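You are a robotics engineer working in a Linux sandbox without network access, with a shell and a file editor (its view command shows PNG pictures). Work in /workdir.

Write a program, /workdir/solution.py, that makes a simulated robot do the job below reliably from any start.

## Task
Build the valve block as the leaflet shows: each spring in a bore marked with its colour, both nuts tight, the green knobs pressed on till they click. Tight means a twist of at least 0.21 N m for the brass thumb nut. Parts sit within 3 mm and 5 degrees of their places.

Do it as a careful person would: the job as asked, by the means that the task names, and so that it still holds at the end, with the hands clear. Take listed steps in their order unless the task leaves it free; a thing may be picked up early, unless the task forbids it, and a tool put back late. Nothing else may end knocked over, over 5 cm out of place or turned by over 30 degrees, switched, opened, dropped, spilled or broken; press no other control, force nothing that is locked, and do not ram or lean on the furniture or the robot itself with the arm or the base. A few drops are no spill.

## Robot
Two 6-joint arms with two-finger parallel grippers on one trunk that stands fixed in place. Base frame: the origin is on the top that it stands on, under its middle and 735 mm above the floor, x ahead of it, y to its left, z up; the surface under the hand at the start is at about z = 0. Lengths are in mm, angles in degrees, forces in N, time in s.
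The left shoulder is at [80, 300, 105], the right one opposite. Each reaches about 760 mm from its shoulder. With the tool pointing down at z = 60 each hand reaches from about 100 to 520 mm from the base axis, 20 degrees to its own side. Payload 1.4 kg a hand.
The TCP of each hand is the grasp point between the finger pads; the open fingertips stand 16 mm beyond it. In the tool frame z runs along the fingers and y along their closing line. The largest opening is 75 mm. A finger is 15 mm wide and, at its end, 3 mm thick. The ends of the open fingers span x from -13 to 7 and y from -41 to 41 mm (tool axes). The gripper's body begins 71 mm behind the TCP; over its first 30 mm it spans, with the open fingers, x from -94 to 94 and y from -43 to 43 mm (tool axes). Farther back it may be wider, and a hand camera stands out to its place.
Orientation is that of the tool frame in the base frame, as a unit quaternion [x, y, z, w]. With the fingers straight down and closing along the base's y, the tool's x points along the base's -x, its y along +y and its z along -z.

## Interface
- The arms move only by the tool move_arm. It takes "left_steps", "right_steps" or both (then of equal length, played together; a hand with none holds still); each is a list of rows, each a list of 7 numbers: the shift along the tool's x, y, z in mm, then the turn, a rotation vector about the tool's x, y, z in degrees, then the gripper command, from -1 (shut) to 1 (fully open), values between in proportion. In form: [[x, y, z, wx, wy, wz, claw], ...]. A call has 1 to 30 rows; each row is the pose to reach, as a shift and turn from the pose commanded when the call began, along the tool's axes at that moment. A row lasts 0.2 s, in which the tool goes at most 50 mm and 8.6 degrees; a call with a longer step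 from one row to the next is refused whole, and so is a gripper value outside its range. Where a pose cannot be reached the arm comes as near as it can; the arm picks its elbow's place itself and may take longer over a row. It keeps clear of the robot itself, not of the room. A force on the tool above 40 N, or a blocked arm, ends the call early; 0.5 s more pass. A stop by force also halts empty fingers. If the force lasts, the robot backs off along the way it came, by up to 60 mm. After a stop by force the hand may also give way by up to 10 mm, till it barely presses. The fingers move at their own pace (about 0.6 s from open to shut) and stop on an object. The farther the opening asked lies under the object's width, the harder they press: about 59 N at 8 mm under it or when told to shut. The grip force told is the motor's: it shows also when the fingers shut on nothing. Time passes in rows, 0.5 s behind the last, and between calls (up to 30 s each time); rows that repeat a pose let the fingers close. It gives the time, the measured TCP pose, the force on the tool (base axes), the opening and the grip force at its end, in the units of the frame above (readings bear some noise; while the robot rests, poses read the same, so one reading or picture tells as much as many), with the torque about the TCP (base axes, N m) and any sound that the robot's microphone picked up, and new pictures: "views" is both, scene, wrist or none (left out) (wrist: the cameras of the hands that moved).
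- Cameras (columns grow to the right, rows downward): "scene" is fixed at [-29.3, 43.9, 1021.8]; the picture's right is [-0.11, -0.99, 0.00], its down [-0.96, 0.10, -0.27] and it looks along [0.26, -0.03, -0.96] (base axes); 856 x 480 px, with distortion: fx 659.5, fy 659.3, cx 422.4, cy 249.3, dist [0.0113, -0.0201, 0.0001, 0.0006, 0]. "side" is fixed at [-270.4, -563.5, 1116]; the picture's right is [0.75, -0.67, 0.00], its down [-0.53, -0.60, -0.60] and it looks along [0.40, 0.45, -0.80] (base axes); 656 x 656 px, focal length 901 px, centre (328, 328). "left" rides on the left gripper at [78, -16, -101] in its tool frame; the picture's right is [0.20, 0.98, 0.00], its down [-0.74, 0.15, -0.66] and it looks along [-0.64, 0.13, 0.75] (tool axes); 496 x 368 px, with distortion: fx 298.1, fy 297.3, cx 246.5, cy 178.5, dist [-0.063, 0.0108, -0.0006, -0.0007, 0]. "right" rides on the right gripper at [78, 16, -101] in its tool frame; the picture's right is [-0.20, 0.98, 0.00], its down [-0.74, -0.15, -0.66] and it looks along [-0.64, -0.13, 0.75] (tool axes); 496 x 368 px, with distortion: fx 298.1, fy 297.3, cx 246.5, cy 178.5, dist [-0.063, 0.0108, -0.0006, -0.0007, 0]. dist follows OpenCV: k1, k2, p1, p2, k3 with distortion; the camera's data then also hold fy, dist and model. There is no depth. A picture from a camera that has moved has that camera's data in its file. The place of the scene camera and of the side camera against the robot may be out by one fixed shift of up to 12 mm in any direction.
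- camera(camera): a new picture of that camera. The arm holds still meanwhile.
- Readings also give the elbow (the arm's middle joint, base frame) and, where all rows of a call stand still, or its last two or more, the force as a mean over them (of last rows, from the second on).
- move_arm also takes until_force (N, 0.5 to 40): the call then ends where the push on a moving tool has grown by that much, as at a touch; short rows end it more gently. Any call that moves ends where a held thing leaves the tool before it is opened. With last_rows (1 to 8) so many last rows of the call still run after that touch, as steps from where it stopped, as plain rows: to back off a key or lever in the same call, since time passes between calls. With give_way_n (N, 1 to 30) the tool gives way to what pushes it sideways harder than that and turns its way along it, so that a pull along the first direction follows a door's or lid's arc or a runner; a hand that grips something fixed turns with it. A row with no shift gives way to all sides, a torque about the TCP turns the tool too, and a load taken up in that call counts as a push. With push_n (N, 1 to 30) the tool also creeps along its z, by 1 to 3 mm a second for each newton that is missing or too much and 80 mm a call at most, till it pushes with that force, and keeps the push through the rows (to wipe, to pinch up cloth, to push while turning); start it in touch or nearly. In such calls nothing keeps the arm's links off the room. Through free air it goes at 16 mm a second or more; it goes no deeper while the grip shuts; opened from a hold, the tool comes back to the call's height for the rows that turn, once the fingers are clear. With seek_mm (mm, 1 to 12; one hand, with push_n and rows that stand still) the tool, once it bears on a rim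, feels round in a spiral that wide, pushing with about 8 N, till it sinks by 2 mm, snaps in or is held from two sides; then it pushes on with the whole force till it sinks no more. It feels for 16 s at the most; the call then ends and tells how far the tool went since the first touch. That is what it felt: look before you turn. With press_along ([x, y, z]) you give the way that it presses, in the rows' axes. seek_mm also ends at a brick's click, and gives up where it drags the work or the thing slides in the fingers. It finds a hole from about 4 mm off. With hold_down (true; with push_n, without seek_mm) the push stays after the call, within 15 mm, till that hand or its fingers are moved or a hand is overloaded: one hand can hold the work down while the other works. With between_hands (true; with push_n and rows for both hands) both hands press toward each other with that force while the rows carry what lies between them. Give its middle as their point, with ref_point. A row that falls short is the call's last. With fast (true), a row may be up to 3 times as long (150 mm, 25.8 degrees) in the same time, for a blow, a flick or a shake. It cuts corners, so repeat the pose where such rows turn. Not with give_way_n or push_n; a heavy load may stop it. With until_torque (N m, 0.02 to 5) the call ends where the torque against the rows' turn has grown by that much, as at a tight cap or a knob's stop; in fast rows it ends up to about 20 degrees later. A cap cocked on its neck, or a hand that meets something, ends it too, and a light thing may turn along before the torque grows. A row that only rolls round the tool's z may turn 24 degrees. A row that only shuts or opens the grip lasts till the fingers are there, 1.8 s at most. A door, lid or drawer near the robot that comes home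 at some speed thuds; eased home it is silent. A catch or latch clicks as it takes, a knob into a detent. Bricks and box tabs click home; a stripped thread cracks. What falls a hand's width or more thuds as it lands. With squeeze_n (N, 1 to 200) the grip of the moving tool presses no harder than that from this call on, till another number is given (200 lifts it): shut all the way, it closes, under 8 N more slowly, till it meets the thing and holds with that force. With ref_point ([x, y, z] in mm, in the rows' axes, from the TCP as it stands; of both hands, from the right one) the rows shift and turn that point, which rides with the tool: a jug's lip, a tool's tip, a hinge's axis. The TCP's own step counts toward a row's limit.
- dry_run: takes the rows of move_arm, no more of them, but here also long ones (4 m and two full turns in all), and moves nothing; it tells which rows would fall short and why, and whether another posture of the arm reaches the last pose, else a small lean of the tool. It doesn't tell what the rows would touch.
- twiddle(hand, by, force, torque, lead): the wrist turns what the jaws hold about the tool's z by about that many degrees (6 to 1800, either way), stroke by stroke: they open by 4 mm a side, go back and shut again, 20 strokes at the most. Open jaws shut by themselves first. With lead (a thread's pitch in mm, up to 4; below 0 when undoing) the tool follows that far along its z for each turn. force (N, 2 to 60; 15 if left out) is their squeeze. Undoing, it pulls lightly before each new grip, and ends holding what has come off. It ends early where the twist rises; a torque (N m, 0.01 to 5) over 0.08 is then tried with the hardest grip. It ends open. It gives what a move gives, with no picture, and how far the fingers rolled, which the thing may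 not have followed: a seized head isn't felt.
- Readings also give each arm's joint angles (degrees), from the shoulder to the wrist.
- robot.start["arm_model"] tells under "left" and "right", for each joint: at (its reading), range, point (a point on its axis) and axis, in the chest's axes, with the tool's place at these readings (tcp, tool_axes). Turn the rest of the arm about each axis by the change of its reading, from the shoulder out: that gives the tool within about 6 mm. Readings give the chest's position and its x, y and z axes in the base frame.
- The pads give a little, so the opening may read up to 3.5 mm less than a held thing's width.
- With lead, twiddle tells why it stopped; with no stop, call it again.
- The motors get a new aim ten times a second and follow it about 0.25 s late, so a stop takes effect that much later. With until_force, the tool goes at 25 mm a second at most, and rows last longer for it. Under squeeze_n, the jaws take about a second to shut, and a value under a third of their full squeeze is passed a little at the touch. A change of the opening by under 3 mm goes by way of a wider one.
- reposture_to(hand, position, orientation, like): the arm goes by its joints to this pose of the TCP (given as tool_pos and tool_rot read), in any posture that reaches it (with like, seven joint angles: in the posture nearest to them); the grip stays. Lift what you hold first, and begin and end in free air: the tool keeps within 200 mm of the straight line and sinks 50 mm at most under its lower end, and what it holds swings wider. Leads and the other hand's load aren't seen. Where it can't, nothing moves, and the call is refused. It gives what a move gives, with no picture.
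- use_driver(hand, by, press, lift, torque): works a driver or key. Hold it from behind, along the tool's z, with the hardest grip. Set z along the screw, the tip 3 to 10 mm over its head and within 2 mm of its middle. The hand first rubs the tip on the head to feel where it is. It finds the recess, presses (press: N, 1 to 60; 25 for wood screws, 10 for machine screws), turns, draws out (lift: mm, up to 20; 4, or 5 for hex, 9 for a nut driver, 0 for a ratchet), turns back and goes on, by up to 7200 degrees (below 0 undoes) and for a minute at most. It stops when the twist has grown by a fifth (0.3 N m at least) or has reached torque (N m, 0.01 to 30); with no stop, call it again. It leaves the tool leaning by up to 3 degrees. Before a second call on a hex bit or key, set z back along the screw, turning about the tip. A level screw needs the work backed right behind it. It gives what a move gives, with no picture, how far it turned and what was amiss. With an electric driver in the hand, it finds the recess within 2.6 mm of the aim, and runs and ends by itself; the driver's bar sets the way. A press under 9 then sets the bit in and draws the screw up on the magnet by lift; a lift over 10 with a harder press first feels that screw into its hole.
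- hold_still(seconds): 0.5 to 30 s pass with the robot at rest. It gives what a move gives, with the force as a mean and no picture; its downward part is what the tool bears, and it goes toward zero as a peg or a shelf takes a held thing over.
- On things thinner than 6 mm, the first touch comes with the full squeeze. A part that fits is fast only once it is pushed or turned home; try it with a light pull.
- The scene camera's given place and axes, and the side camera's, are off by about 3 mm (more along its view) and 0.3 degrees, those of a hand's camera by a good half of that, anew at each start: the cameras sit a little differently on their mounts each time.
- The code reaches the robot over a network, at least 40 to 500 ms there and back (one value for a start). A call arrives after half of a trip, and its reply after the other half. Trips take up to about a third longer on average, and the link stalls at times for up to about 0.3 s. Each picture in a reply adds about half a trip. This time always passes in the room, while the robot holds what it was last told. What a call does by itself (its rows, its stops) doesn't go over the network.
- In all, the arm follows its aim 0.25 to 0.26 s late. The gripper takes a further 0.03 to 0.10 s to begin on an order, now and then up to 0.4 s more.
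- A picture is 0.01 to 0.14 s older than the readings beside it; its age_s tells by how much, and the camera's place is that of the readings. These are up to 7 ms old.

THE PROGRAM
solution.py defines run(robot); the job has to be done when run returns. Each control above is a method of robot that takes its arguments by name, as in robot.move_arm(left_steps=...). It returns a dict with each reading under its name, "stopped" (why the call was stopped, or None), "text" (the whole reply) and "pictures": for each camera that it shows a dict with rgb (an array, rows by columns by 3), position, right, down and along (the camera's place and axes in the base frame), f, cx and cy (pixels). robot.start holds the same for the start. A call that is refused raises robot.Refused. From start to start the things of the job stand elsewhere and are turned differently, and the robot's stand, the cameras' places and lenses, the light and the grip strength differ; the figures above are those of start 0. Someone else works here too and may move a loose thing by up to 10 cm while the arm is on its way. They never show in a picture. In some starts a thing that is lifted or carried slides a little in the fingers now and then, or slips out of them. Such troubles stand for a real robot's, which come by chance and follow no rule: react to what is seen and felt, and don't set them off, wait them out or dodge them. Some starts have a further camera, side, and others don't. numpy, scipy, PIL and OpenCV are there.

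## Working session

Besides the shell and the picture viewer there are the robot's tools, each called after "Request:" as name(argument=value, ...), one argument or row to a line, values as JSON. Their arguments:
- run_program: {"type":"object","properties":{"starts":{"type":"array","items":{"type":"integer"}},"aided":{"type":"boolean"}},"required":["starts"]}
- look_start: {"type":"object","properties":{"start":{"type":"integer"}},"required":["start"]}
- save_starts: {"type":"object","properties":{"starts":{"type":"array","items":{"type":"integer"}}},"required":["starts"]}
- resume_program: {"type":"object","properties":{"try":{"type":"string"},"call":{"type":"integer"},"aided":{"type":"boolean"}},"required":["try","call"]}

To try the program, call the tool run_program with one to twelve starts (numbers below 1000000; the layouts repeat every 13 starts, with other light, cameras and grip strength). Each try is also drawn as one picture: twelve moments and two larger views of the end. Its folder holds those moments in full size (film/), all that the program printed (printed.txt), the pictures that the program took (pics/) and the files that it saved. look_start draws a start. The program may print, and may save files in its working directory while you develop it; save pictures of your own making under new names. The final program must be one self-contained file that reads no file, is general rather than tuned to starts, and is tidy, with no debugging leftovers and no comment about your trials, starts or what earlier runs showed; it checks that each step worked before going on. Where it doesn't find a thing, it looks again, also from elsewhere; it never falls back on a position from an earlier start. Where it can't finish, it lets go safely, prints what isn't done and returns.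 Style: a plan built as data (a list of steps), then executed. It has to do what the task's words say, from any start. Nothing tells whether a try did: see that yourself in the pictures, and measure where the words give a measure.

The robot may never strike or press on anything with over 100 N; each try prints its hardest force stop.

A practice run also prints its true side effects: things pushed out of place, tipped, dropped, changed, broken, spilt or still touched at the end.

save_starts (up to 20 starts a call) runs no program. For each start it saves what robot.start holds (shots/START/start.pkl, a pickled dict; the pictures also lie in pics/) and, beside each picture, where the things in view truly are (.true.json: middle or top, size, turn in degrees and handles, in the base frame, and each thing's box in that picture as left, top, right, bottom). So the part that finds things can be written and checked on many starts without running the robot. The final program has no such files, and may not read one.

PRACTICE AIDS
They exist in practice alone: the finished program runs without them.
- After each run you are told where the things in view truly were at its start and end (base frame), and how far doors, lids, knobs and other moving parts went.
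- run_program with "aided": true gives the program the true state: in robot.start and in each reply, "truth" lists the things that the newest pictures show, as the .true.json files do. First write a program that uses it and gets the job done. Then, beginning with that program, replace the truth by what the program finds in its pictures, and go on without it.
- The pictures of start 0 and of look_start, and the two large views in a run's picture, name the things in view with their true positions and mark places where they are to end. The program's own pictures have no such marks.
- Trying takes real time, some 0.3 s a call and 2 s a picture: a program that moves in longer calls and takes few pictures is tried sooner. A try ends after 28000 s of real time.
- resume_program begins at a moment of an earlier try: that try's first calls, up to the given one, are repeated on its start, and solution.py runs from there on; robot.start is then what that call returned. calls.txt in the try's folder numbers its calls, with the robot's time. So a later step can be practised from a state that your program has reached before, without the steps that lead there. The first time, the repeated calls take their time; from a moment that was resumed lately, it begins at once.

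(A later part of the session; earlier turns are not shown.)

Request:
run_program(
  starts=[28,16],
)

```text
start 28: the program ran to its end; ended at 2237 s after 772 calls; force stops 0; side effects: none; picture: runs/021_start28/film.png
truly, at the start (base frame, mm): valve liner middle [194.0, 35.0, 22.0], turned 84.0 degrees; valve spring middle [248.0, -204.0, 29.0], turned -91.0 degrees; valve spool middle [301.0, -165.0, 37.0], turned -91.0 degrees; valve liner middle [209.0, 164.0, 22.0], turned 97.0 degrees; valve spring middle [249.0, -164.0, 29.0], turned -91.0 degrees; valve spool middle [300.0, -205.0, 37.0], turned -91.0 degrees; valve liner middle [322.0, 37.0, 22.0], turned -25.0 degrees; valve spring middle [248.0, -244.0, 29.0], turned -91.0 degrees; valve spool middle [300.0, -245.0, 37.0], turned -91.0 degrees; valve liner middle [420.0, 58.0, 22.0], turned 78.0 degrees; valve spring middle [247.0, -284.0, 29.0], turned -91.0 degrees; valve spool middle [299.0, -285.0, 37.0], turned -91.0 degrees; fibre gasket middle [315.0, 262.0, 15.0], turned -85.0 degrees; valve cover middle [418.0, -101.0, 6.0], turned -77.0 degrees; spool knob middle [329.0, -44.0, 8.0], turned -169.0 degrees; spool knob middle [496.0, -324.0, 8.0], turned 12.0 degrees
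truly, at the end (base frame, mm): valve liner middle [260.0, -19.0, 30.0], turned -6.0 degrees; valve spring middle [261.0, 57.0, 17.0], turned -178.0 degrees; valve spool middle [260.0, -19.0, 58.0], turned -131.0 degrees; valve liner middle [260.0, 19.0, 30.0], turned 127.0 degrees; valve spring middle [261.0, 20.0, 17.0], turned -126.0 degrees; valve spool middle [260.0, 57.0, 58.0], turned 59.0 degrees; valve liner middle [260.0, -57.0, 30.0], turned -5.0 degrees; valve spring middle [259.0, -19.0, 17.0], turned -111.0 degrees; valve spool middle [260.0, 20.0, 58.0], turned 69.0 degrees; valve liner middle [260.0, 57.0, 30.0], turned 97.0 degrees; valve spring middle [260.0, -57.0, 17.0], turned -91.0 degrees; valve spool middle [260.0, -57.0, 58.0], turned -91.0 degrees; fibre gasket middle [260.0, 1.0, 51.0], turned -90.0 degrees; valve cover middle [260.0, 1.0, 58.0], turned -90.0 degrees; spool knob middle [260.0, -57.0, 88.0], turned 151.0 degrees; spool knob middle [260.0, 20.0, 88.0], turned 12.0 degrees
.06 -4.07] [2.0, 2.3, 6.4]  snap
  body 0.85 239 [-0.    1.11 -0.36] [ 0.   -0.24 -0.09]
  height knob 0.96 50 [-0.07  0.08 -0.04]
Step(action='press on', kind='knob', x=np.float64(19.0)) call 740 t 2107.7 2169.0
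  pick knob right merit 0.78 score 0.94 [ 494. -326.    0.] tilt 8 yaw 0 gape 40 call 740
  sight knob 0.92 48 [ 1.88 -0.48 -0.33] [ 0.01 -0.01 -0.  ]
  width 20.3 46.4 [ 0.5  -0.34 -4.03]
  grip 0.94 29 [-0.22  0.26  0.31] [ 0.01 -0.   -0.  ] w 20.3 | slid 1.0 31 [-0.84  0.23  1.14] -1.3
  grip 1.0 31 [-0.06  0.09  0.13] [ 0.   -0.04 -0.  ] w 20.3 | slid 1.0 31 [-0.43  0.06  0.5 ] -1.6
  body 0.85 273 [ 0.26  1.27 -0.39] [-0.02 -0.34 -0.1 ]
  grip 1.0 31 [-0.01  0.01  0.04] [-0.   -0.01  0.  ] w 20.3 | slid 1.0 31 [-0.41 -0.01  0.47] -1.5
  body 0.81 251 [ 0.13  1.27 -0.18] [-0.   -0.32 -0.07]
  over miss [-0.46 -0.19  2.81] 0.03
  peck [ 0.  0. 34.] [ 0.14 -0.18 32.01] [2.9, 2.9, -0.2]
  push 2.0 [-0.33 -0.53 -3.5 ] [1.8, 2.6, 2.4]  snap
  body 0.84 258 [ 0.12  1.32 -0.14] [ 0.02 -0.34 -0.09]
  height knob 0.92 48 [ 0.28 -0.03  0.46]
Step(action='press on', kind='knob', x=np.float64(57.0)) call 754 t 2107.7 2198.8
  pick knob right merit 0.73 score 0.91 [ 168. -190.    0.] tilt 8 yaw 20 gape 40 call 754
  sight knob 0.92 48 [ 0.64 -1.9   0.12] [ 0.02  0.   -0.  ]
  width 20.5 47.0 [-0.51 -0.9   0.35]
  grip 1.0 28 [ 0.24  0.09 -0.08] [ 0.01 -0.03 -0.  ] w 20.5 | slid 1.0 29 [ 0.93  0.18 -0.72] 3.1
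  grip 1.0 29 [-0.08  0.05  0.24] [ 0.  0. -0.] w 20.5 | slid 1.0 29 [-0.43  0.01  0.74] -0.6
  body 0.82 174 [-0.26  1.45 -0.25] [-0.01 -0.1  -0.25]
  grip 1.0 29 [-0.03  0.02  0.06] [ 0. -0. -0.] w 20.5 | slid 1.0 29 [-0.34 -0.02  0.45] -0.8
  body 0.87 174 [-0.22  1.53  0.12] [-0.04 -0.14 -0.23]
  over miss [-0.27  0.06  3.75] 0.2
  peck [ 0.  0. 34.] [-0.09 -0.38 32.17] [2.9, 5.5, 2.3]
  push 2.0 [ 0.05 -0.35 -3.63] [1.7, 2.5, 3.0] 
  push 4.0 [-0.08  0.66 -4.92] [0.8, 0.7, 3.6]  snap
  body 0.79 155 [-0.4   1.44 -0.07] [-0.05 -0.05 -0.3 ]
  height knob 0.94 49 [-0.29 -0.04 -0.34]
The valve block is built.



SUMMARY left 0 calls 772 wall 3632
stock 7 2 3 8 1 1 2 4
TROUBLE call 145 blue spring 19.0: the blue spring is not where it was
stock 6 4 6 5 1 1 2 4
TROUBLE call 201 blue spring 19.0: the blue spring cannot be fitted as it is held
stock 6 2 3 7 1 1 2 5
TROUBLE call 271 red spring 57.0: the red spring cannot be fitted as it is held
stock 6 4 5 6 1 1 2 4
TROUBLE call 328 red spring 57.0: the red spring is not where it was
stock 6 2 3 7 1 1 2 4

start 16: the program ran to its end; ended at 1420 s after 560 calls; force stops 0; side effects: none; picture: runs/021_start16/film.png
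truly, at the start (base frame, mm): valve liner middle [241.0, 325.0, 22.0], turned 129.0 degrees; valve spring middle [342.0, -278.0, 29.0], turned -92.0 degrees; valve spool middle [395.0, -240.0, 37.0], turned -92.0 degrees; valve liner middle [360.0, -166.0, 22.0], turned 48.0 degrees; valve spring middle [343.0, -239.0, 29.0], turned -92.0 degrees; valve spool middle [394.0, -280.0, 37.0], turned -92.0 degrees; valve liner middle [151.0, 167.0, 22.0], turned 164.0 degrees; valve spring middle [341.0, -318.0, 29.0], turned -92.0 degrees; valve spool middle [393.0, -320.0, 37.0], turned -92.0 degrees; valve liner middle [481.0, -142.0, 22.0], turned 90.0 degrees; valve spring middle [339.0, -358.0, 29.0], turned -92.0 degrees; valve spool middle [391.0, -360.0, 37.0], turned -92.0 degrees; fibre gasket middle [334.0, 103.0, 15.0], turned -88.0 degrees; valve cover middle [322.0, 186.0, 22.0], turned -151.0 degrees; spool knob middle [347.0, -436.0, 8.0], turned -144.0 degrees; spool knob middle [438.0, -17.0, 8.0], turned 119.0 degrees
truly, at the end (base frame, mm): valve liner middle [260.0, -81.0, 30.0], turned -51.0 degrees; valve spring middle [260.0, -42.0, 17.0], turned -92.0 degrees; valve spool middle [260.0, -157.0, 58.0], turned -102.0 degrees; valve liner middle [260.0, -157.0, 30.0], turned 28.0 degrees; valve spring middle [261.0, -81.0, 17.0], turned -102.0 degrees; valve spool middle [260.0, -119.0, 58.0], turned -92.0 degrees; valve liner middle [260.0, -119.0, 30.0], turned -180.0 degrees; valve spring middle [260.0, -119.0, 17.0], turned -81.0 degrees; valve spool middle [260.0, -81.0, 58.0], turned -92.0 degrees; valve liner middle [260.0, -43.0, 30.0], turned -41.0 degrees; valve spring middle [260.0, -157.0, 17.0], turned -92.0 degrees; valve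 spool middle [260.0, -43.0, 58.0], turned -62.0 degrees; fibre gasket middle [260.0, -99.0, 51.0], turned -90.0 degrees; valve cover middle [260.0, -101.0, 58.0], turned 90.0 degrees; spool knob middle [260.0, -119.0, 88.0], turned -114.0 degrees; spool knob middle [260.0, -43.0, 88.0], turned 179.0 degrees
 grip 1.0 27 [-0.07  0.03  0.08] [ 0.   -0.01 -0.  ] w 20.8 | slid 1.0 28 [-0.48 -0.    0.58] -1.1
  body 0.88 240 [ 1.27  0.8  -0.12] [ 0.31  0.23 -0.02]
  over miss [-0.1   0.25 -0.05] 0.18
  peck [ 0.  0. 34.] [-1.13 -0.22 32.63] [-0.7, -0.4, 0.5]
  push 2.0 [ 1.42  0.11 -3.63] [1.9, 0.7, 2.3]  snap
  body 0.87 244 [ 0.54  1.14 -0.02] [0.24 0.24 0.1 ]
  height knob 0.94 48 [ 0.14 -0.07  0.17]
Step(action='press on', kind='knob', x=np.float64(19.0)) call 529 t 1298.1 1353.6
  pick knob right merit 0.82 score 0.96 [446. -66.   0.] tilt 0 yaw 100 gape 40 call 529
  sight knob 0.94 49 [ 2.09 -0.85 -0.41] [0.02 0.   0.  ]
  width 20.7 54.7 [-0.35 -1.25 -2.41]
  grip 0.69 20 [-0.39  0.21  0.18] [ 0. -0. -0.] w 20.7 | slid 0.87 26 [-1.42  0.06  2.27] 0.5
  grip 0.97 28 [-0.13  0.08  0.38] [ 0.   -0.01 -0.  ] w 20.7 | slid 1.0 29 [-0.57 -0.    1.03] -0.5
  body 0.89 237 [ 0.69  1.14 -0.2 ] [0.13 0.29 0.09]
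  grip 0.97 28 [-0.05  0.04  0.12] [ 0.   -0.01 -0.  ] w 20.7 | slid 1.0 29 [-0.44  0.    0.6 ] -1.0
  body 0.86 219 [ 0.37  1.03 -0.26] [0.11 0.32 0.17]
  over miss [-0.53  0.12  1.2 ] 0.32
  peck [ 0.  0. 34.] [ 0.4   0.26 34.88] [1.7, 0.2, 0.8]
  push 2.0 [ 0.55 -0.06 -1.01] [0.7, 0.8, -0.4] 
  push 4.0 [ 0.72  0.24 -3.22] [1.5, 0.3, 2.6] 
  push 6.0 [ 0.13 -0.51 -4.71] [1.6, 0.8, 6.8]  snap
  body 0.88 223 [ 0.57  0.78 -0.1 ] [ 0.15  0.31 -0.  ]
  height knob 1.0 49 [-0.05 -0.01 -0.41]
Step(action='press on', kind='knob', x=np.float64(57.0)) call 545 t 1298.1 1385.1
  pick knob right merit 0.80 score 0.96 [436. -16.   0.] tilt 0 yaw -60 gape 40 call 545
  sight knob 0.94 49 [ 2.46 -0.3  -0.2 ] [-0.   -0.01  0.  ]
  width 20.6 55.0 [-0.1   0.14 -2.19]
  grip 0.86 24 [-0.28  0.07  0.17] [ 0.    0.01 -0.  ] w 20.6 | slid 0.86 25 [-0.67  0.01  0.88] 0.6
  grip 1.0 27 [-0.06  0.06  0.08] [ 0.  0. -0.] w 20.6 | slid 1.0 28 [0.36 0.13 0.09] 5.1
  body 0.86 280 [ 1.35  0.82 -0.42] [0.16 0.16 0.08]
  grip 1.0 27 [0.03 0.02 0.  ] [ 0. -0. -0.] w 20.6 | slid 1.0 28 [ 0.48  0.05 -0.07] 4.6
  body 0.88 277 [ 1.13  0.64 -0.2 ] [0.16 0.14 0.05]
  over miss [ 0.13 -0.18  0.31] -0.12
  peck [ 0.  0. 34.] [-0.31  0.34 35.16] [1.3, 1.5, 1.7]
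  push 2.0 [ 0.04 -0.72 -2.01] [1.8, -0.4, 0.3] 
  push 4.0 [ 1.05 -0.32 -4.5 ] [0.9, 1.5, 6.3]  snap
  body 0.88 278 [ 0.59  1.34 -0.19] [0.09 0.16 0.14]
  height knob 0.94 49 [-0.51  0.15  0.16]
The valve block is built.



SUMMARY left 0 calls 560 wall 2162
stock 6 2 3 6 1 1 2 4
relay cover [320.4  187.48  14.97] -> [170.   0.   0.]
```

```bash
cd /workdir && cp -r src old/src_021 && awk '/blue spring.*x=np.float64\(19/{f=1} f{print} /kind=.spool/{if(f)exit}' runs/021_start28/printed.txt | cut -c1-190 | grep -v -E '^  (liner|spool|gasket|cover|nut|knob|left|right) ' | head -90
```

```text
Step(action='put in', kind='blue spring', x=np.float64(19.0)) call 141 t 376.4 427.9
  pick blue spring right merit 0.13 score 0.67 [ 498. -690.   20.] tilt 35 yaw -40 gape 32 call 141
  sight blue spring 0.19 8 [ 1.2  -2.35  0.08] [ 0. -0.  0.]
  sight blue spring 0.12 10 [-3.67 -1.76  0.1 ] [ 0. -0. -0.]
put in the blue spring: the blue spring is not where it was
## TROUBLE call 145 blue spring 19.0: the blue spring is not where it was
body [259.68  -2.26  50.  ] 89.94 ['red', 'blue', 'blue', 'red'] call 193
  red spring (248,-208,20 0.89) (526,-690,20 0.43) (290,-512,0 0.15)
  blue spring (250,-170,20 0.75) (498,-690,20 0.26) (584,-80,20 0.41) (588,-66,20 0.37) (246,-156,0 0.15)
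## stock 6 4 6 5 1 1 2 4
Step(action='put in', kind='blue spring', x=np.float64(19.0)) call 193 t 525.5 600.1
  pick blue spring right merit 0.21 score 0.75 [ 250. -170.   20.] tilt 0 yaw 30 gape 32 call 193
  sight blue spring 1.0 42 [-0.83  5.06 -0.11] [ 0.   -0.03  0.  ]
  width 12.3 32.2 [-0.44 -0.69  1.73]
  grip 1.0 17 [-0.7   0.07  0.01] [ 0.01 -0.02 -0.  ] w 12.3 | slid 1.0 19 [-1.55 -0.08  2.32] 5.3
put in the blue spring: the blue spring cannot be fitted as it is held
## TROUBLE call 201 blue spring 19.0: the blue spring cannot be fitted as it is held
  grip 0.76 13 [-0.2   0.    0.06] [ 0.   -0.03 -0.  ] w 12.3 | slid 0.94 16 [-1.46 -0.13  2.19] -0.2
body [259.68  -2.26  50.  ] 89.94 ['red', 'blue', 'blue', 'red'] call 255
  red spring (244,-208,20 0.83)
  blue spring (498,-690,20 0.26) (188,0,0 0.35)
## stock 6 2 3 7 1 1 2 5
Step(action='put in', kind='blue spring', x=np.float64(19.0)) call 255 t 755.6 830.6
  pick blue spring right merit 0.21 score 0.35 [188.   0.   0.] tilt 0 yaw 80 gape 32 call 255
  sight blue spring 1.0 42 [ 1.66  0.43 -0.22] [ 0.04 -0.   -0.  ]
  width 13.0 31.4 [-0.1  -0.52 -0.38]
  grip 0.91 20 [0.16 0.12 0.31] [ 0.01 -0.07 -0.  ] w 13.0 | slid 1.0 22 [-0.55  0.07  0.88] -4.2
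  grip 1.0 22 [ 0.05 -0.06  0.07] [ 0.   -0.04 -0.  ] w 13.0 | slid 1.0 22 [ 0.02 -0.06 -0.01] -0.7
  body 1.0 249 [ 0.63  0.5  -0.58] [0.09 0.09 0.03]
  grip 0.68 15 [-0.07 -0.03 -0.04] [-0.  0.  0.] w 13.0 | slid 0.68 15 [ 0.18 -0.01 -0.5 ] 0.1
  body 1.0 248 [ 0.9   0.96 -0.66] [0.16 0.04 0.01]
  over miss [0.24 0.2  2.34] -0.04
  peck [ 0.  0. -7.] [ 0.21  0.65 -4.55] [0.3, -0.7, 1.0]
  body 1.0 261 [0.48 0.32 0.85] [0.06 0.09 0.07]
  sticks out 0.0
Step(action='put in', kind='red spring', x=np.float64(57.0)) call 266 t 755.6 879.2
  pick red spring right merit 0.20 score 0.83 [ 244. -208.   20.] tilt 0 yaw 30 gape 32 call 266
  sight red spring 0.9 38 [ 5.26  2.15 -0.12] [-0.02 -0.02  0.  ]
  width 12.4 32.2 [-0.23 -0.49  0.7 ]
  grip 0.72 13 [-0.19  0.04 -0.02] [0. 0. 0.] w 12.4 | slid 0.7 14 [-0.1   0.01  0.71] 6.7
put in the red spring: the red spring cannot be fitted as it is held
## TROUBLE call 271 red spring 57.0: the red spring cannot be fitted as it is held
  grip 1.0 18 [-0.17  0.04  0.17] [ 0.   -0.06  0.  ] w 12.3 | slid 1.0 19 [-1.42 -0.11  2.2 ] -0.1
body [259.68  -2.26  50.  ] 89.94 ['red', 'blue', 'blue', 'red'] call 325
  red spring (526,-690,20 0.38) (328,20,0 0.32) (290,-512,0 0.14)
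  blue spring (498,-690,20 0.26) (584,-78,20 0.41) (588,-64,20 0.37)
## stock 6 4 5 6 1 1 2 4
Step(action='put in', kind='red spring', x=np.float64(57.0)) call 325 t 1017.5 1092.5
  pick red spring right merit 0.10 score 0.38 [ 526. -690.   20.] tilt 45 yaw -10 gape 32 call 325
  sight red spring 0.0 0 [0. 0. 0.] [0. 0. 0.]
  sight red spring 0.15 13 [6.69 1.6  0.01] [ 0. -0.  0.]
put in the red spring: the red spring is not where it was
## TROUBLE call 328 red spring 57.0: the red spring is not where it was
body [259.68  -2.26  50.  ] 89.94 ['red', 'blue', 'blue', 'red'] call 376
  red spring (328,18,0 0.33)
  blue spring (506,-688,20 0.26)
## stock 6 2 3 7 1 1 2 4
Step(action='put in', kind='red spring', x=np.float64(57.0)) call 376 t 1199.0 1274.0
  pick red spring right merit 0.20 score 0.33 [328.  18.   0.] tilt 0 yaw 50 gape 32 call 376
  sight red spring 1.0 42 [ 1.14  2.37 -0.2 ] [ 0.02 -0.03 -0.  ]
  width 12.1 31.0 [-0.52  0.88 -1.3 ]
  grip 0.63 12 [-0.43  0.09 -0.01] [ 0.  0. -0.] w 12.1 | slid 0.75 15 [-1.95 -0.05  2.62] -0.2
  grip 1.0 20 [ 0.1  -0.03  0.05] [ 0.   -0.01 -0.  ] w 12.1 | slid 1.0 20 [-0.01 -0.06  0.2 ] -0.2
  body 0.99 241 [-0.15  1.39 -0.96] [0.13 0.07 0.16]
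  grip 0.83 15 [-0.01 -0.04 -0.01] [-0. -0.  0.] w 12.1 | slid 0.85 17 [-0.09 -0.04  1.15] 6.2
  body 0.99 239 [-0.14  1.41 -0.7 ] [0.12 0.04 0.1 ]
  over miss [-1.2   0.74  2.77] 0.29
  peck [ 0.  0. -7.] [ 0.01 -0.37 -8.47] [1.5, 1.9, 0.2]
  body 0.99 241 [-0.14  0.28 -0.45] [0.05 0.12 0.07]
  sticks out 0.0
Step(action='put in', kind='spool', x=np.float64(-57.0)) call 392 t 1199.0 1324.8
```

View /workdir/runs/021_start28/film.png

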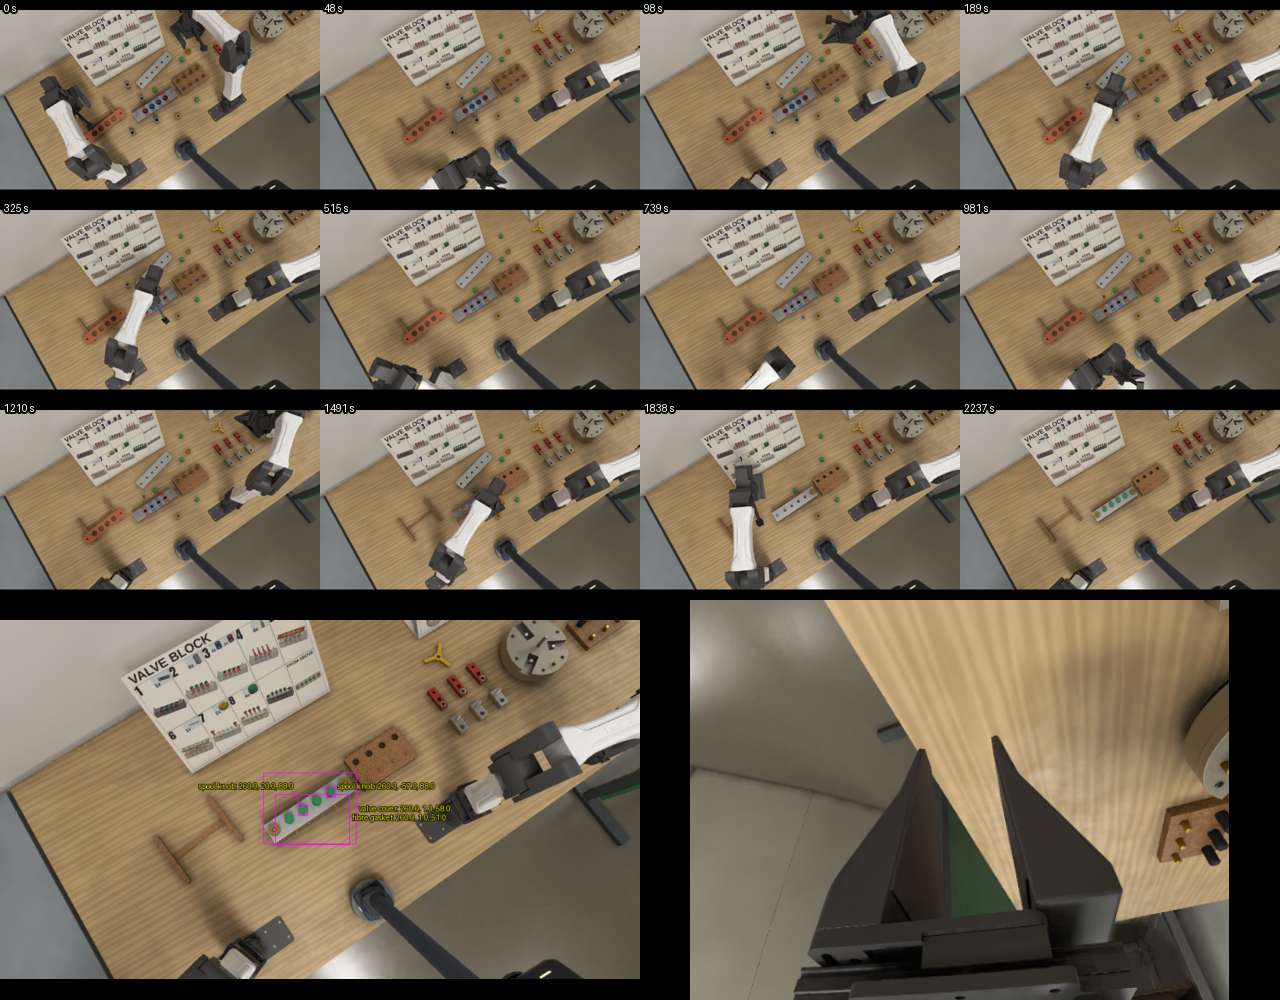

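```bash
cd /workdir && ls -l --time-style=full-iso runs/008_start*/log.pkl runs/009_start*/log.pkl runs/021_*/log.pkl runs/021_*/calls.txt runs/021_*/pics/000_left.png | awk '{print $7,$9}' | cut -c1-8,19-; for d in runs/021_*; do ls $d/pics | grep -c png; done; nproc; ps aux --sort=-%cpu | head -5 | cut -c1-200
```

```text
19:57:13 runs/008_start1/log.pkl
19:57:35 runs/008_start10/log.pkl
19:58:18 runs/008_start11/log.pkl
19:57:04 runs/008_start12/log.pkl
19:57:59 runs/008_start2/log.pkl
19:57:44 runs/008_start3/log.pkl
19:57:08 runs/008_start4/log.pkl
19:57:17 runs/008_start5/log.pkl
19:58:26 runs/008_start6/log.pkl
19:58:31 runs/008_start7/log.pkl
19:57:59 runs/008_start8/log.pkl
19:58:25 runs/008_start9/log.pkl
21:04:19 runs/009_start0/log.pkl
21:03:57 runs/009_start10/log.pkl
21:03:59 runs/009_start11/log.pkl
21:04:02 runs/009_start4/log.pkl
21:02:53 runs/009_start5/log.pkl
21:04:05 runs/009_start8/log.pkl
00:00:00 runs/021_start16/calls.txt
00:57:43 runs/021_start16/log.pkl
00:00:00 runs/021_start16/pics/000_left.png
00:00:00 runs/021_start28/calls.txt
01:22:13 runs/021_start28/log.pkl
00:00:00 runs/021_start28/pics/000_left.png
169
337
2
USER       PID %CPU %MEM    VSZ   RSS TTY      STAT START   TIME COMMAND
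root      2471  0.3  0.0      0     0 ?        I    Dec22   0:54 [kdamond.0]
root         1  0.2  0.3  66060 13460 ?        S<Ll Dec22   1:10 /process_api --firecracker-init --addr 0.0.0.0:2024 --max-ws-buffer-size 32768 --block-local-connections --log-vsock-port 5002 --contro
root      4550  0.0  0.0      0     0 ?        I    00:01   0:00 [kworker/1:2-cgroup_pidlist_destroy]
```

```bash
cd /workdir && head -11 runs/021_start28/printed.txt | cut -c1-200; grep -E 'Step|pick|peck|height|sticks|examine|swing|tight|twist|##' runs/021_start16/printed.txt | sed -e 's/np.float64//; s/Step(action=//; s/kind=//' | cut -c1-130 | sed -n '1,135p'
```

```text
body [259.68  -2.26  50.  ] 89.94 ['red', 'blue', 'blue', 'red'] call 62
  left True [ 0.3  -0.36  0.77 -9.09 -0.6   3.59] [-35.21   2.55   4.6 ] [-0.16 -0.52 -0.  ]
  right True [-0.21 -0.17 -0.62 -0.02  0.62  0.89] [-2.01 -2.14 -3.25] [ 0.1  -0.38  0.  ]
  liner (320,34,0 0.91) (194,32,0 0.87) (418,56,0 0.78) (208,160,0 0.76) (216,-456,0 0.58) (218,-568,0 0.39) (220,-502,0 0.37)
  red spring (246,-288,20 0.93) (248,-204,20 0.81)
  blue spring (246,-250,20 0.90) (498,-690,20 0.67) (248,-168,20 0.61)
  spool (298,-246,5 0.83) (300,-206,5 0.81) (300,-290,5 0.77) (300,-168,5 0.74) (296,-262,5 0.39) (392,-520,0 0.18) (404,-512,0 0.16) (414,-496,0 0.16)
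  gasket (314,259,11 1.00)
  cover (417,-104,-0 1.00)
  nut (402,-310,0 0.85) (156,-64,0 0.60)
  knob (386,-256,0 0.97) (496,-326,0 0.94) (170,-192,0 0.88) (332,-46,0 0.82)
## stock 6 2 3 6 1 1 2 4
'put in', 'liner', x=(-57.0)) call 55 t 193.9 158.5
  pick liner right merit 0.65 score 0.93 [ 358. -166.    0.] tilt 0 yaw 20 gape 43 call 55
  peck [ 0.  0. -8.] [ 0.11 -0.45 -8.83] [1.1, 0.4, -0.4]
  peck [  0.11  -0.45 -22.  ] [  0.23  -0.83 -23.  ] [1.5, 0.3, 0.4]
  height liner 0.44 24 [-0.11 -0.08  0.05]
'put in', 'liner', x=(-19.0)) call 70 t 218.4 245.3
  pick liner right merit 0.54 score 0.83 [150. 168.   0.] tilt 8 yaw -30 gape 43 call 70
  peck [ 0.  0. -8.] [ 0.99  0.21 -7.8 ] [0.6, 0.6, -0.8]
  peck [  0.99   0.21 -22.  ] [  0.79   0.18 -22.14] [-0.3, 1.1, 0.6]
  height liner 0.44 24 [-0.08 -0.11  0.21]
'put in', 'liner', x=(19.0)) call 80 t 218.4 272.8
  pick liner left merit 0.56 score 0.83 [240. 328.   0.] tilt 8 yaw 10 gape 43 call 80
  peck [ 0.  0. -8.] [-0.32 -0.1  -6.23] [0.4, -0.6, 0.1]
  peck [ -0.32  -0.1  -22.  ] [  0.15   0.02 -22.55] [0.7, -1.8, 0.3]
  height liner 0.46 25 [ 0.13 -0.14 -0.11]
'put in', 'liner', x=(57.0)) call 95 t 311.4 280.1
  pick liner right merit 0.60 score 0.72 [ 478. -142.    0.] tilt 0 yaw 130 gape 43 call 95
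  peck [ 0.  0. -8.] [-0.07  0.12 -8.08] [1.6, 0.8, 0.0]
  peck [ -0.07   0.12 -22.  ] [ -0.18   0.47 -23.45] [1.5, 1.2, 0.0]
  height liner 0.43 23 [0.08 0.06 0.55]
'put in', 'red spring', x=(-57.0)) call 110 t 323.7 357.0
  pick red spring right merit 0.22 score 0.95 [ 336. -358.   20.] tilt 0 yaw 0 gape 32 call 110
  peck [ 0.  0. -7.] [-0.13 -0.03 -7.89] [0.6, 0.1, 0.9]
  sticks out 0.0
'put in', 'blue spring', x=(-19.0)) call 124 t 323.7 389.3
  pick blue spring right merit 0.22 score 0.95 [ 338. -318.   20.] tilt 0 yaw -10 gape 32 call 124
  peck [ 0.  0. -7.] [ 0.42 -0.13 -7.44] [1.0, 0.4, 1.0]
  sticks out 0.0
'put in', 'blue spring', x=(19.0)) call 137 t 323.7 416.4
  pick blue spring right merit 0.22 score 0.94 [ 340. -240.   20.] tilt 0 yaw 10 gape 32 call 137
  peck [ 0.  0. -7.] [ 0.07 -0.45 -8.09] [0.2, 0.0, 0.2]
  sticks out 0.0
'put in', 'red spring', x=(57.0)) call 150 t 323.7 441.6
  pick red spring right merit 0.21 score 0.94 [ 340. -278.   20.] tilt 0 yaw 0 gape 32 call 150
  peck [ 0.  0. -7.] [ 0.46  0.2  -6.9 ] [0.3, -0.4, 1.6]
  sticks out 0.0
'put in', 'spool', x=(-57.0)) call 160 t 323.7 464.1
  pick spool right merit 0.98 score 0.89 [ 392. -240.    5.] tilt 0 yaw 10 gape 25 call 160
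  peck [ 0.  0. -6.] [ 0.3  -0.15 -6.5 ] [2.2, 1.6, -0.1]
  peck [  0.3   -0.15 -22.  ] [  0.55  -0.31 -23.41] [0.4, 0.1, 0.2]
  height spool 1.0 23 [-0.14  0.11 -0.27]
'put in', 'spool', x=(-19.0)) call 171 t 323.7 487.2
  pick spool right merit 0.97 score 0.87 [ 390. -280.    5.] tilt 0 yaw 0 gape 25 call 171
  peck [ 0.  0. -6.] [ 0.16  0.24 -5.26] [1.9, 1.3, -0.1]
  peck [  0.16   0.24 -22.  ] [  0.05   0.17 -22.57] [-0.1, 0.7, 0.9]
  height spool 1.0 25 [ 0.03  0.01 -0.02]
'put in', 'spool', x=(19.0)) call 181 t 323.7 509.0
  pick spool right merit 0.97 score 0.84 [ 390. -320.    5.] tilt 0 yaw 0 gape 25 call 181
  peck [ 0.  0. -6.] [-0.68  0.01 -5.45] [1.2, 0.9, -0.5]
  peck [ -0.68   0.01 -22.  ] [ -0.35   0.22 -22.45] [0.4, 0.2, 3.5]
  height spool 1.0 23 [-0.29  0.09  0.16]
'put in', 'spool', x=(57.0)) call 191 t 323.7 531.8
  pick spool right merit 0.96 score 0.83 [ 388. -360.    5.] tilt 0 yaw -30 gape 25 call 191
  peck [ 0.  0. -6.] [-0.37  0.   -4.4 ] [3.1, 1.6, 1.6]
  peck [ -0.37   0.   -22.  ] [ -0.68  -0.19 -21.37] [0.8, 0.1, 0.5]
  height spool 1.0 27 [-0.32  0.18 -0.02]
'lay on', 'gasket', x=0.0) call 201 t 323.7 555.8
  examine gasket 0.65 [332.19 102.78  13.1 ] [91.39 -0.   -0.  ]
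  examine cover 0.7 [320.4  187.48  14.97] [29.51 -0.13 -0.  ]
## relay cover [320.4  187.48  14.97] -> [170.   0.   0.]
  pick cover left merit 0.58 score 1.00 [320.4  187.48  14.97] tilt 0 yaw 30 gape 68 call 208
  examine cover 0.89 [169.41  -0.9   -0.4 ] [-90.08   0.04   0.03]
  examine gasket 0.6 [332.91 103.77  13.13] [91.66  0.08  0.01]
  pick gasket left merit 0.52 score 1.00 [332.91 103.77  13.13] tilt 16 yaw -88 gape 68 call 224
  peck [ 0.  0. 24.] [ 0.87 -0.06 31.48] [1.0, -3.3, 4.1]
  peck [ 0.  0. 24.] [ 1.24  0.3  31.28] [1.7, -3.7, 4.0]
  peck [ 1.2  0.  24. ] [ 2.62 -0.38 31.15] [1.0, -0.9, 4.5]
  peck [-1.2  0.  24. ] [-1.99  0.24 20.84] [2.0, -3.6, 0.7]
  peck [-1.99  0.24 14.  ] [-1.68  0.38 13.55] [1.1, -2.6, -0.3]
  peck [-1.68  0.38  3.5 ] [-1.69 -0.38  4.42] [1.1, -2.1, 0.3]
  height gasket 0.71 100 [0.45 0.8  0.35]
'lay on', 'cover', x=0.0) call 250 t 686.7 562.1
  examine cover 0.8 [168.68  -0.02   0.04] [-90.24   0.08   0.01]
  pick cover right merit 0.95 score 1.00 [168.68  -0.02   0.04] tilt 0 yaw 90 gape 68 call 255
  peck [ 0.  0. 32.] [ 0.37 -0.25 31.84] [1.3, 2.6, -3.5]
  peck [ 0.37 -0.25 24.  ] [ 0.21 -0.59 24.66] [1.0, 1.4, -3.3]
  peck [ 0.21 -0.59 13.  ] [ 0.38 -0.68 14.58] [-0.1, -0.6, -2.5]
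  peck [ 0.38 -0.68  2.5 ] [ 0.45 -0.39  3.04] [-2.6, -1.4, -2.5]
  height cover 0.9 47 [ 0.08 -0.1  -0.02]
'screw on', 'nut', x=-100.0) call 270 t 698.0 736.4
  pick nut right merit 0.96 score 0.83 [ 248. -348.    0.] tilt 0 yaw -50 gape 45 call 270
  peck [ 0.  0. 24.] [-0.85  0.28 24.89] [0.1, 0.5, 0.7]
  peck [-0.85  0.28 20.  ] [-1.38  0.75 21.09] [1.4, -0.5, 2.4]
  height nut 0.93 51 [ 0.38  0.23 -0.29]
  swing right 0 [  57.71 -177.71] call 282
   twist 2 0.31 0.31 
   twist 3 0.4 0.32 
   twist 4 0.45 0.39 
   twist 5 0.51 0.51 
  tight after turns 6.5
  height nut 0.89 49 [-0.31  0.05  0.02]
'screw on', 'nut', x=100.0) call 383 t 698.0 1004.3
  pick nut right merit 0.90 score 0.81 [ 164. -352.    0.] tilt 0 yaw -60 gape 45 call 383
  peck [ 0.  0. 24.] [ 0.2  -0.41 32.19] [0.7, 1.4, 7.9]
  peck [ 0.  0. 24.] [-1.91  0.1  25.66] [-0.1, 0.3, 0.5]
  peck [-1.91  0.1  20.  ] [-2.63  0.17 22.24] [-0.5, 0.5, 2.7]
  height nut 0.87 48 [ 0.04 -0.67  1.61]
  swing left 0 [327.71 102.29] call 400
   twist 2 0.21 0.06 
   twist 1 0.24 0.2 
   twist 2 0.41 0.39 
   twist 3 0.48 0.45 
  tight after turns 6.3
  height nut 0.85 47 [-0.18  0.44 -0.61]
'press on', 'knob', x=(-57.0)) call 503 t 1290.5 1059.7
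  pick knob right merit 0.97 score 0.98 [ 128. -156.    0.] tilt 0 yaw 50 gape 40 call 503
  peck [ 0.  0. 34.] [ 0.05  0.04 34.07] [0.4, 0.9, 0.9]
  height knob 1.0 52 [-0.26  0.07  0.11]
'press on', 'knob', x=(-19.0)) call 517 t 1298.1 1325.5
  pick knob right merit 0.86 score 0.96 [ 344. -434.    0.] tilt 0 yaw -30 gape 40 call 517
  peck [ 0.  0. 34.] [-1.13 -0.22 32.63] [-0.7, -0.4, 0.5]
  height knob 0.94 48 [ 0.14 -0.07  0.17]
'press on', 'knob', x=(19.0)) call 529 t 1298.1 1353.6
  pick knob right merit 0.82 score 0.96 [446. -66.   0.] tilt 0 yaw 100 gape 40 call 529
  peck [ 0.  0. 34.] [ 0.4   0.26 34.88] [1.7, 0.2, 0.8]
  height knob 1.0 49 [-0.05 -0.01 -0.41]
'press on', 'knob', x=(57.0)) call 545 t 1298.1 1385.1
  pick knob right merit 0.80 score 0.96 [436. -16.   0.] tilt 0 yaw -60 gape 40 call 545
  peck [ 0.  0. 34.] [-0.31  0.34 35.16] [1.3, 1.5, 1.7]
  height knob 0.94 49 [-0.51  0.15  0.16]
```

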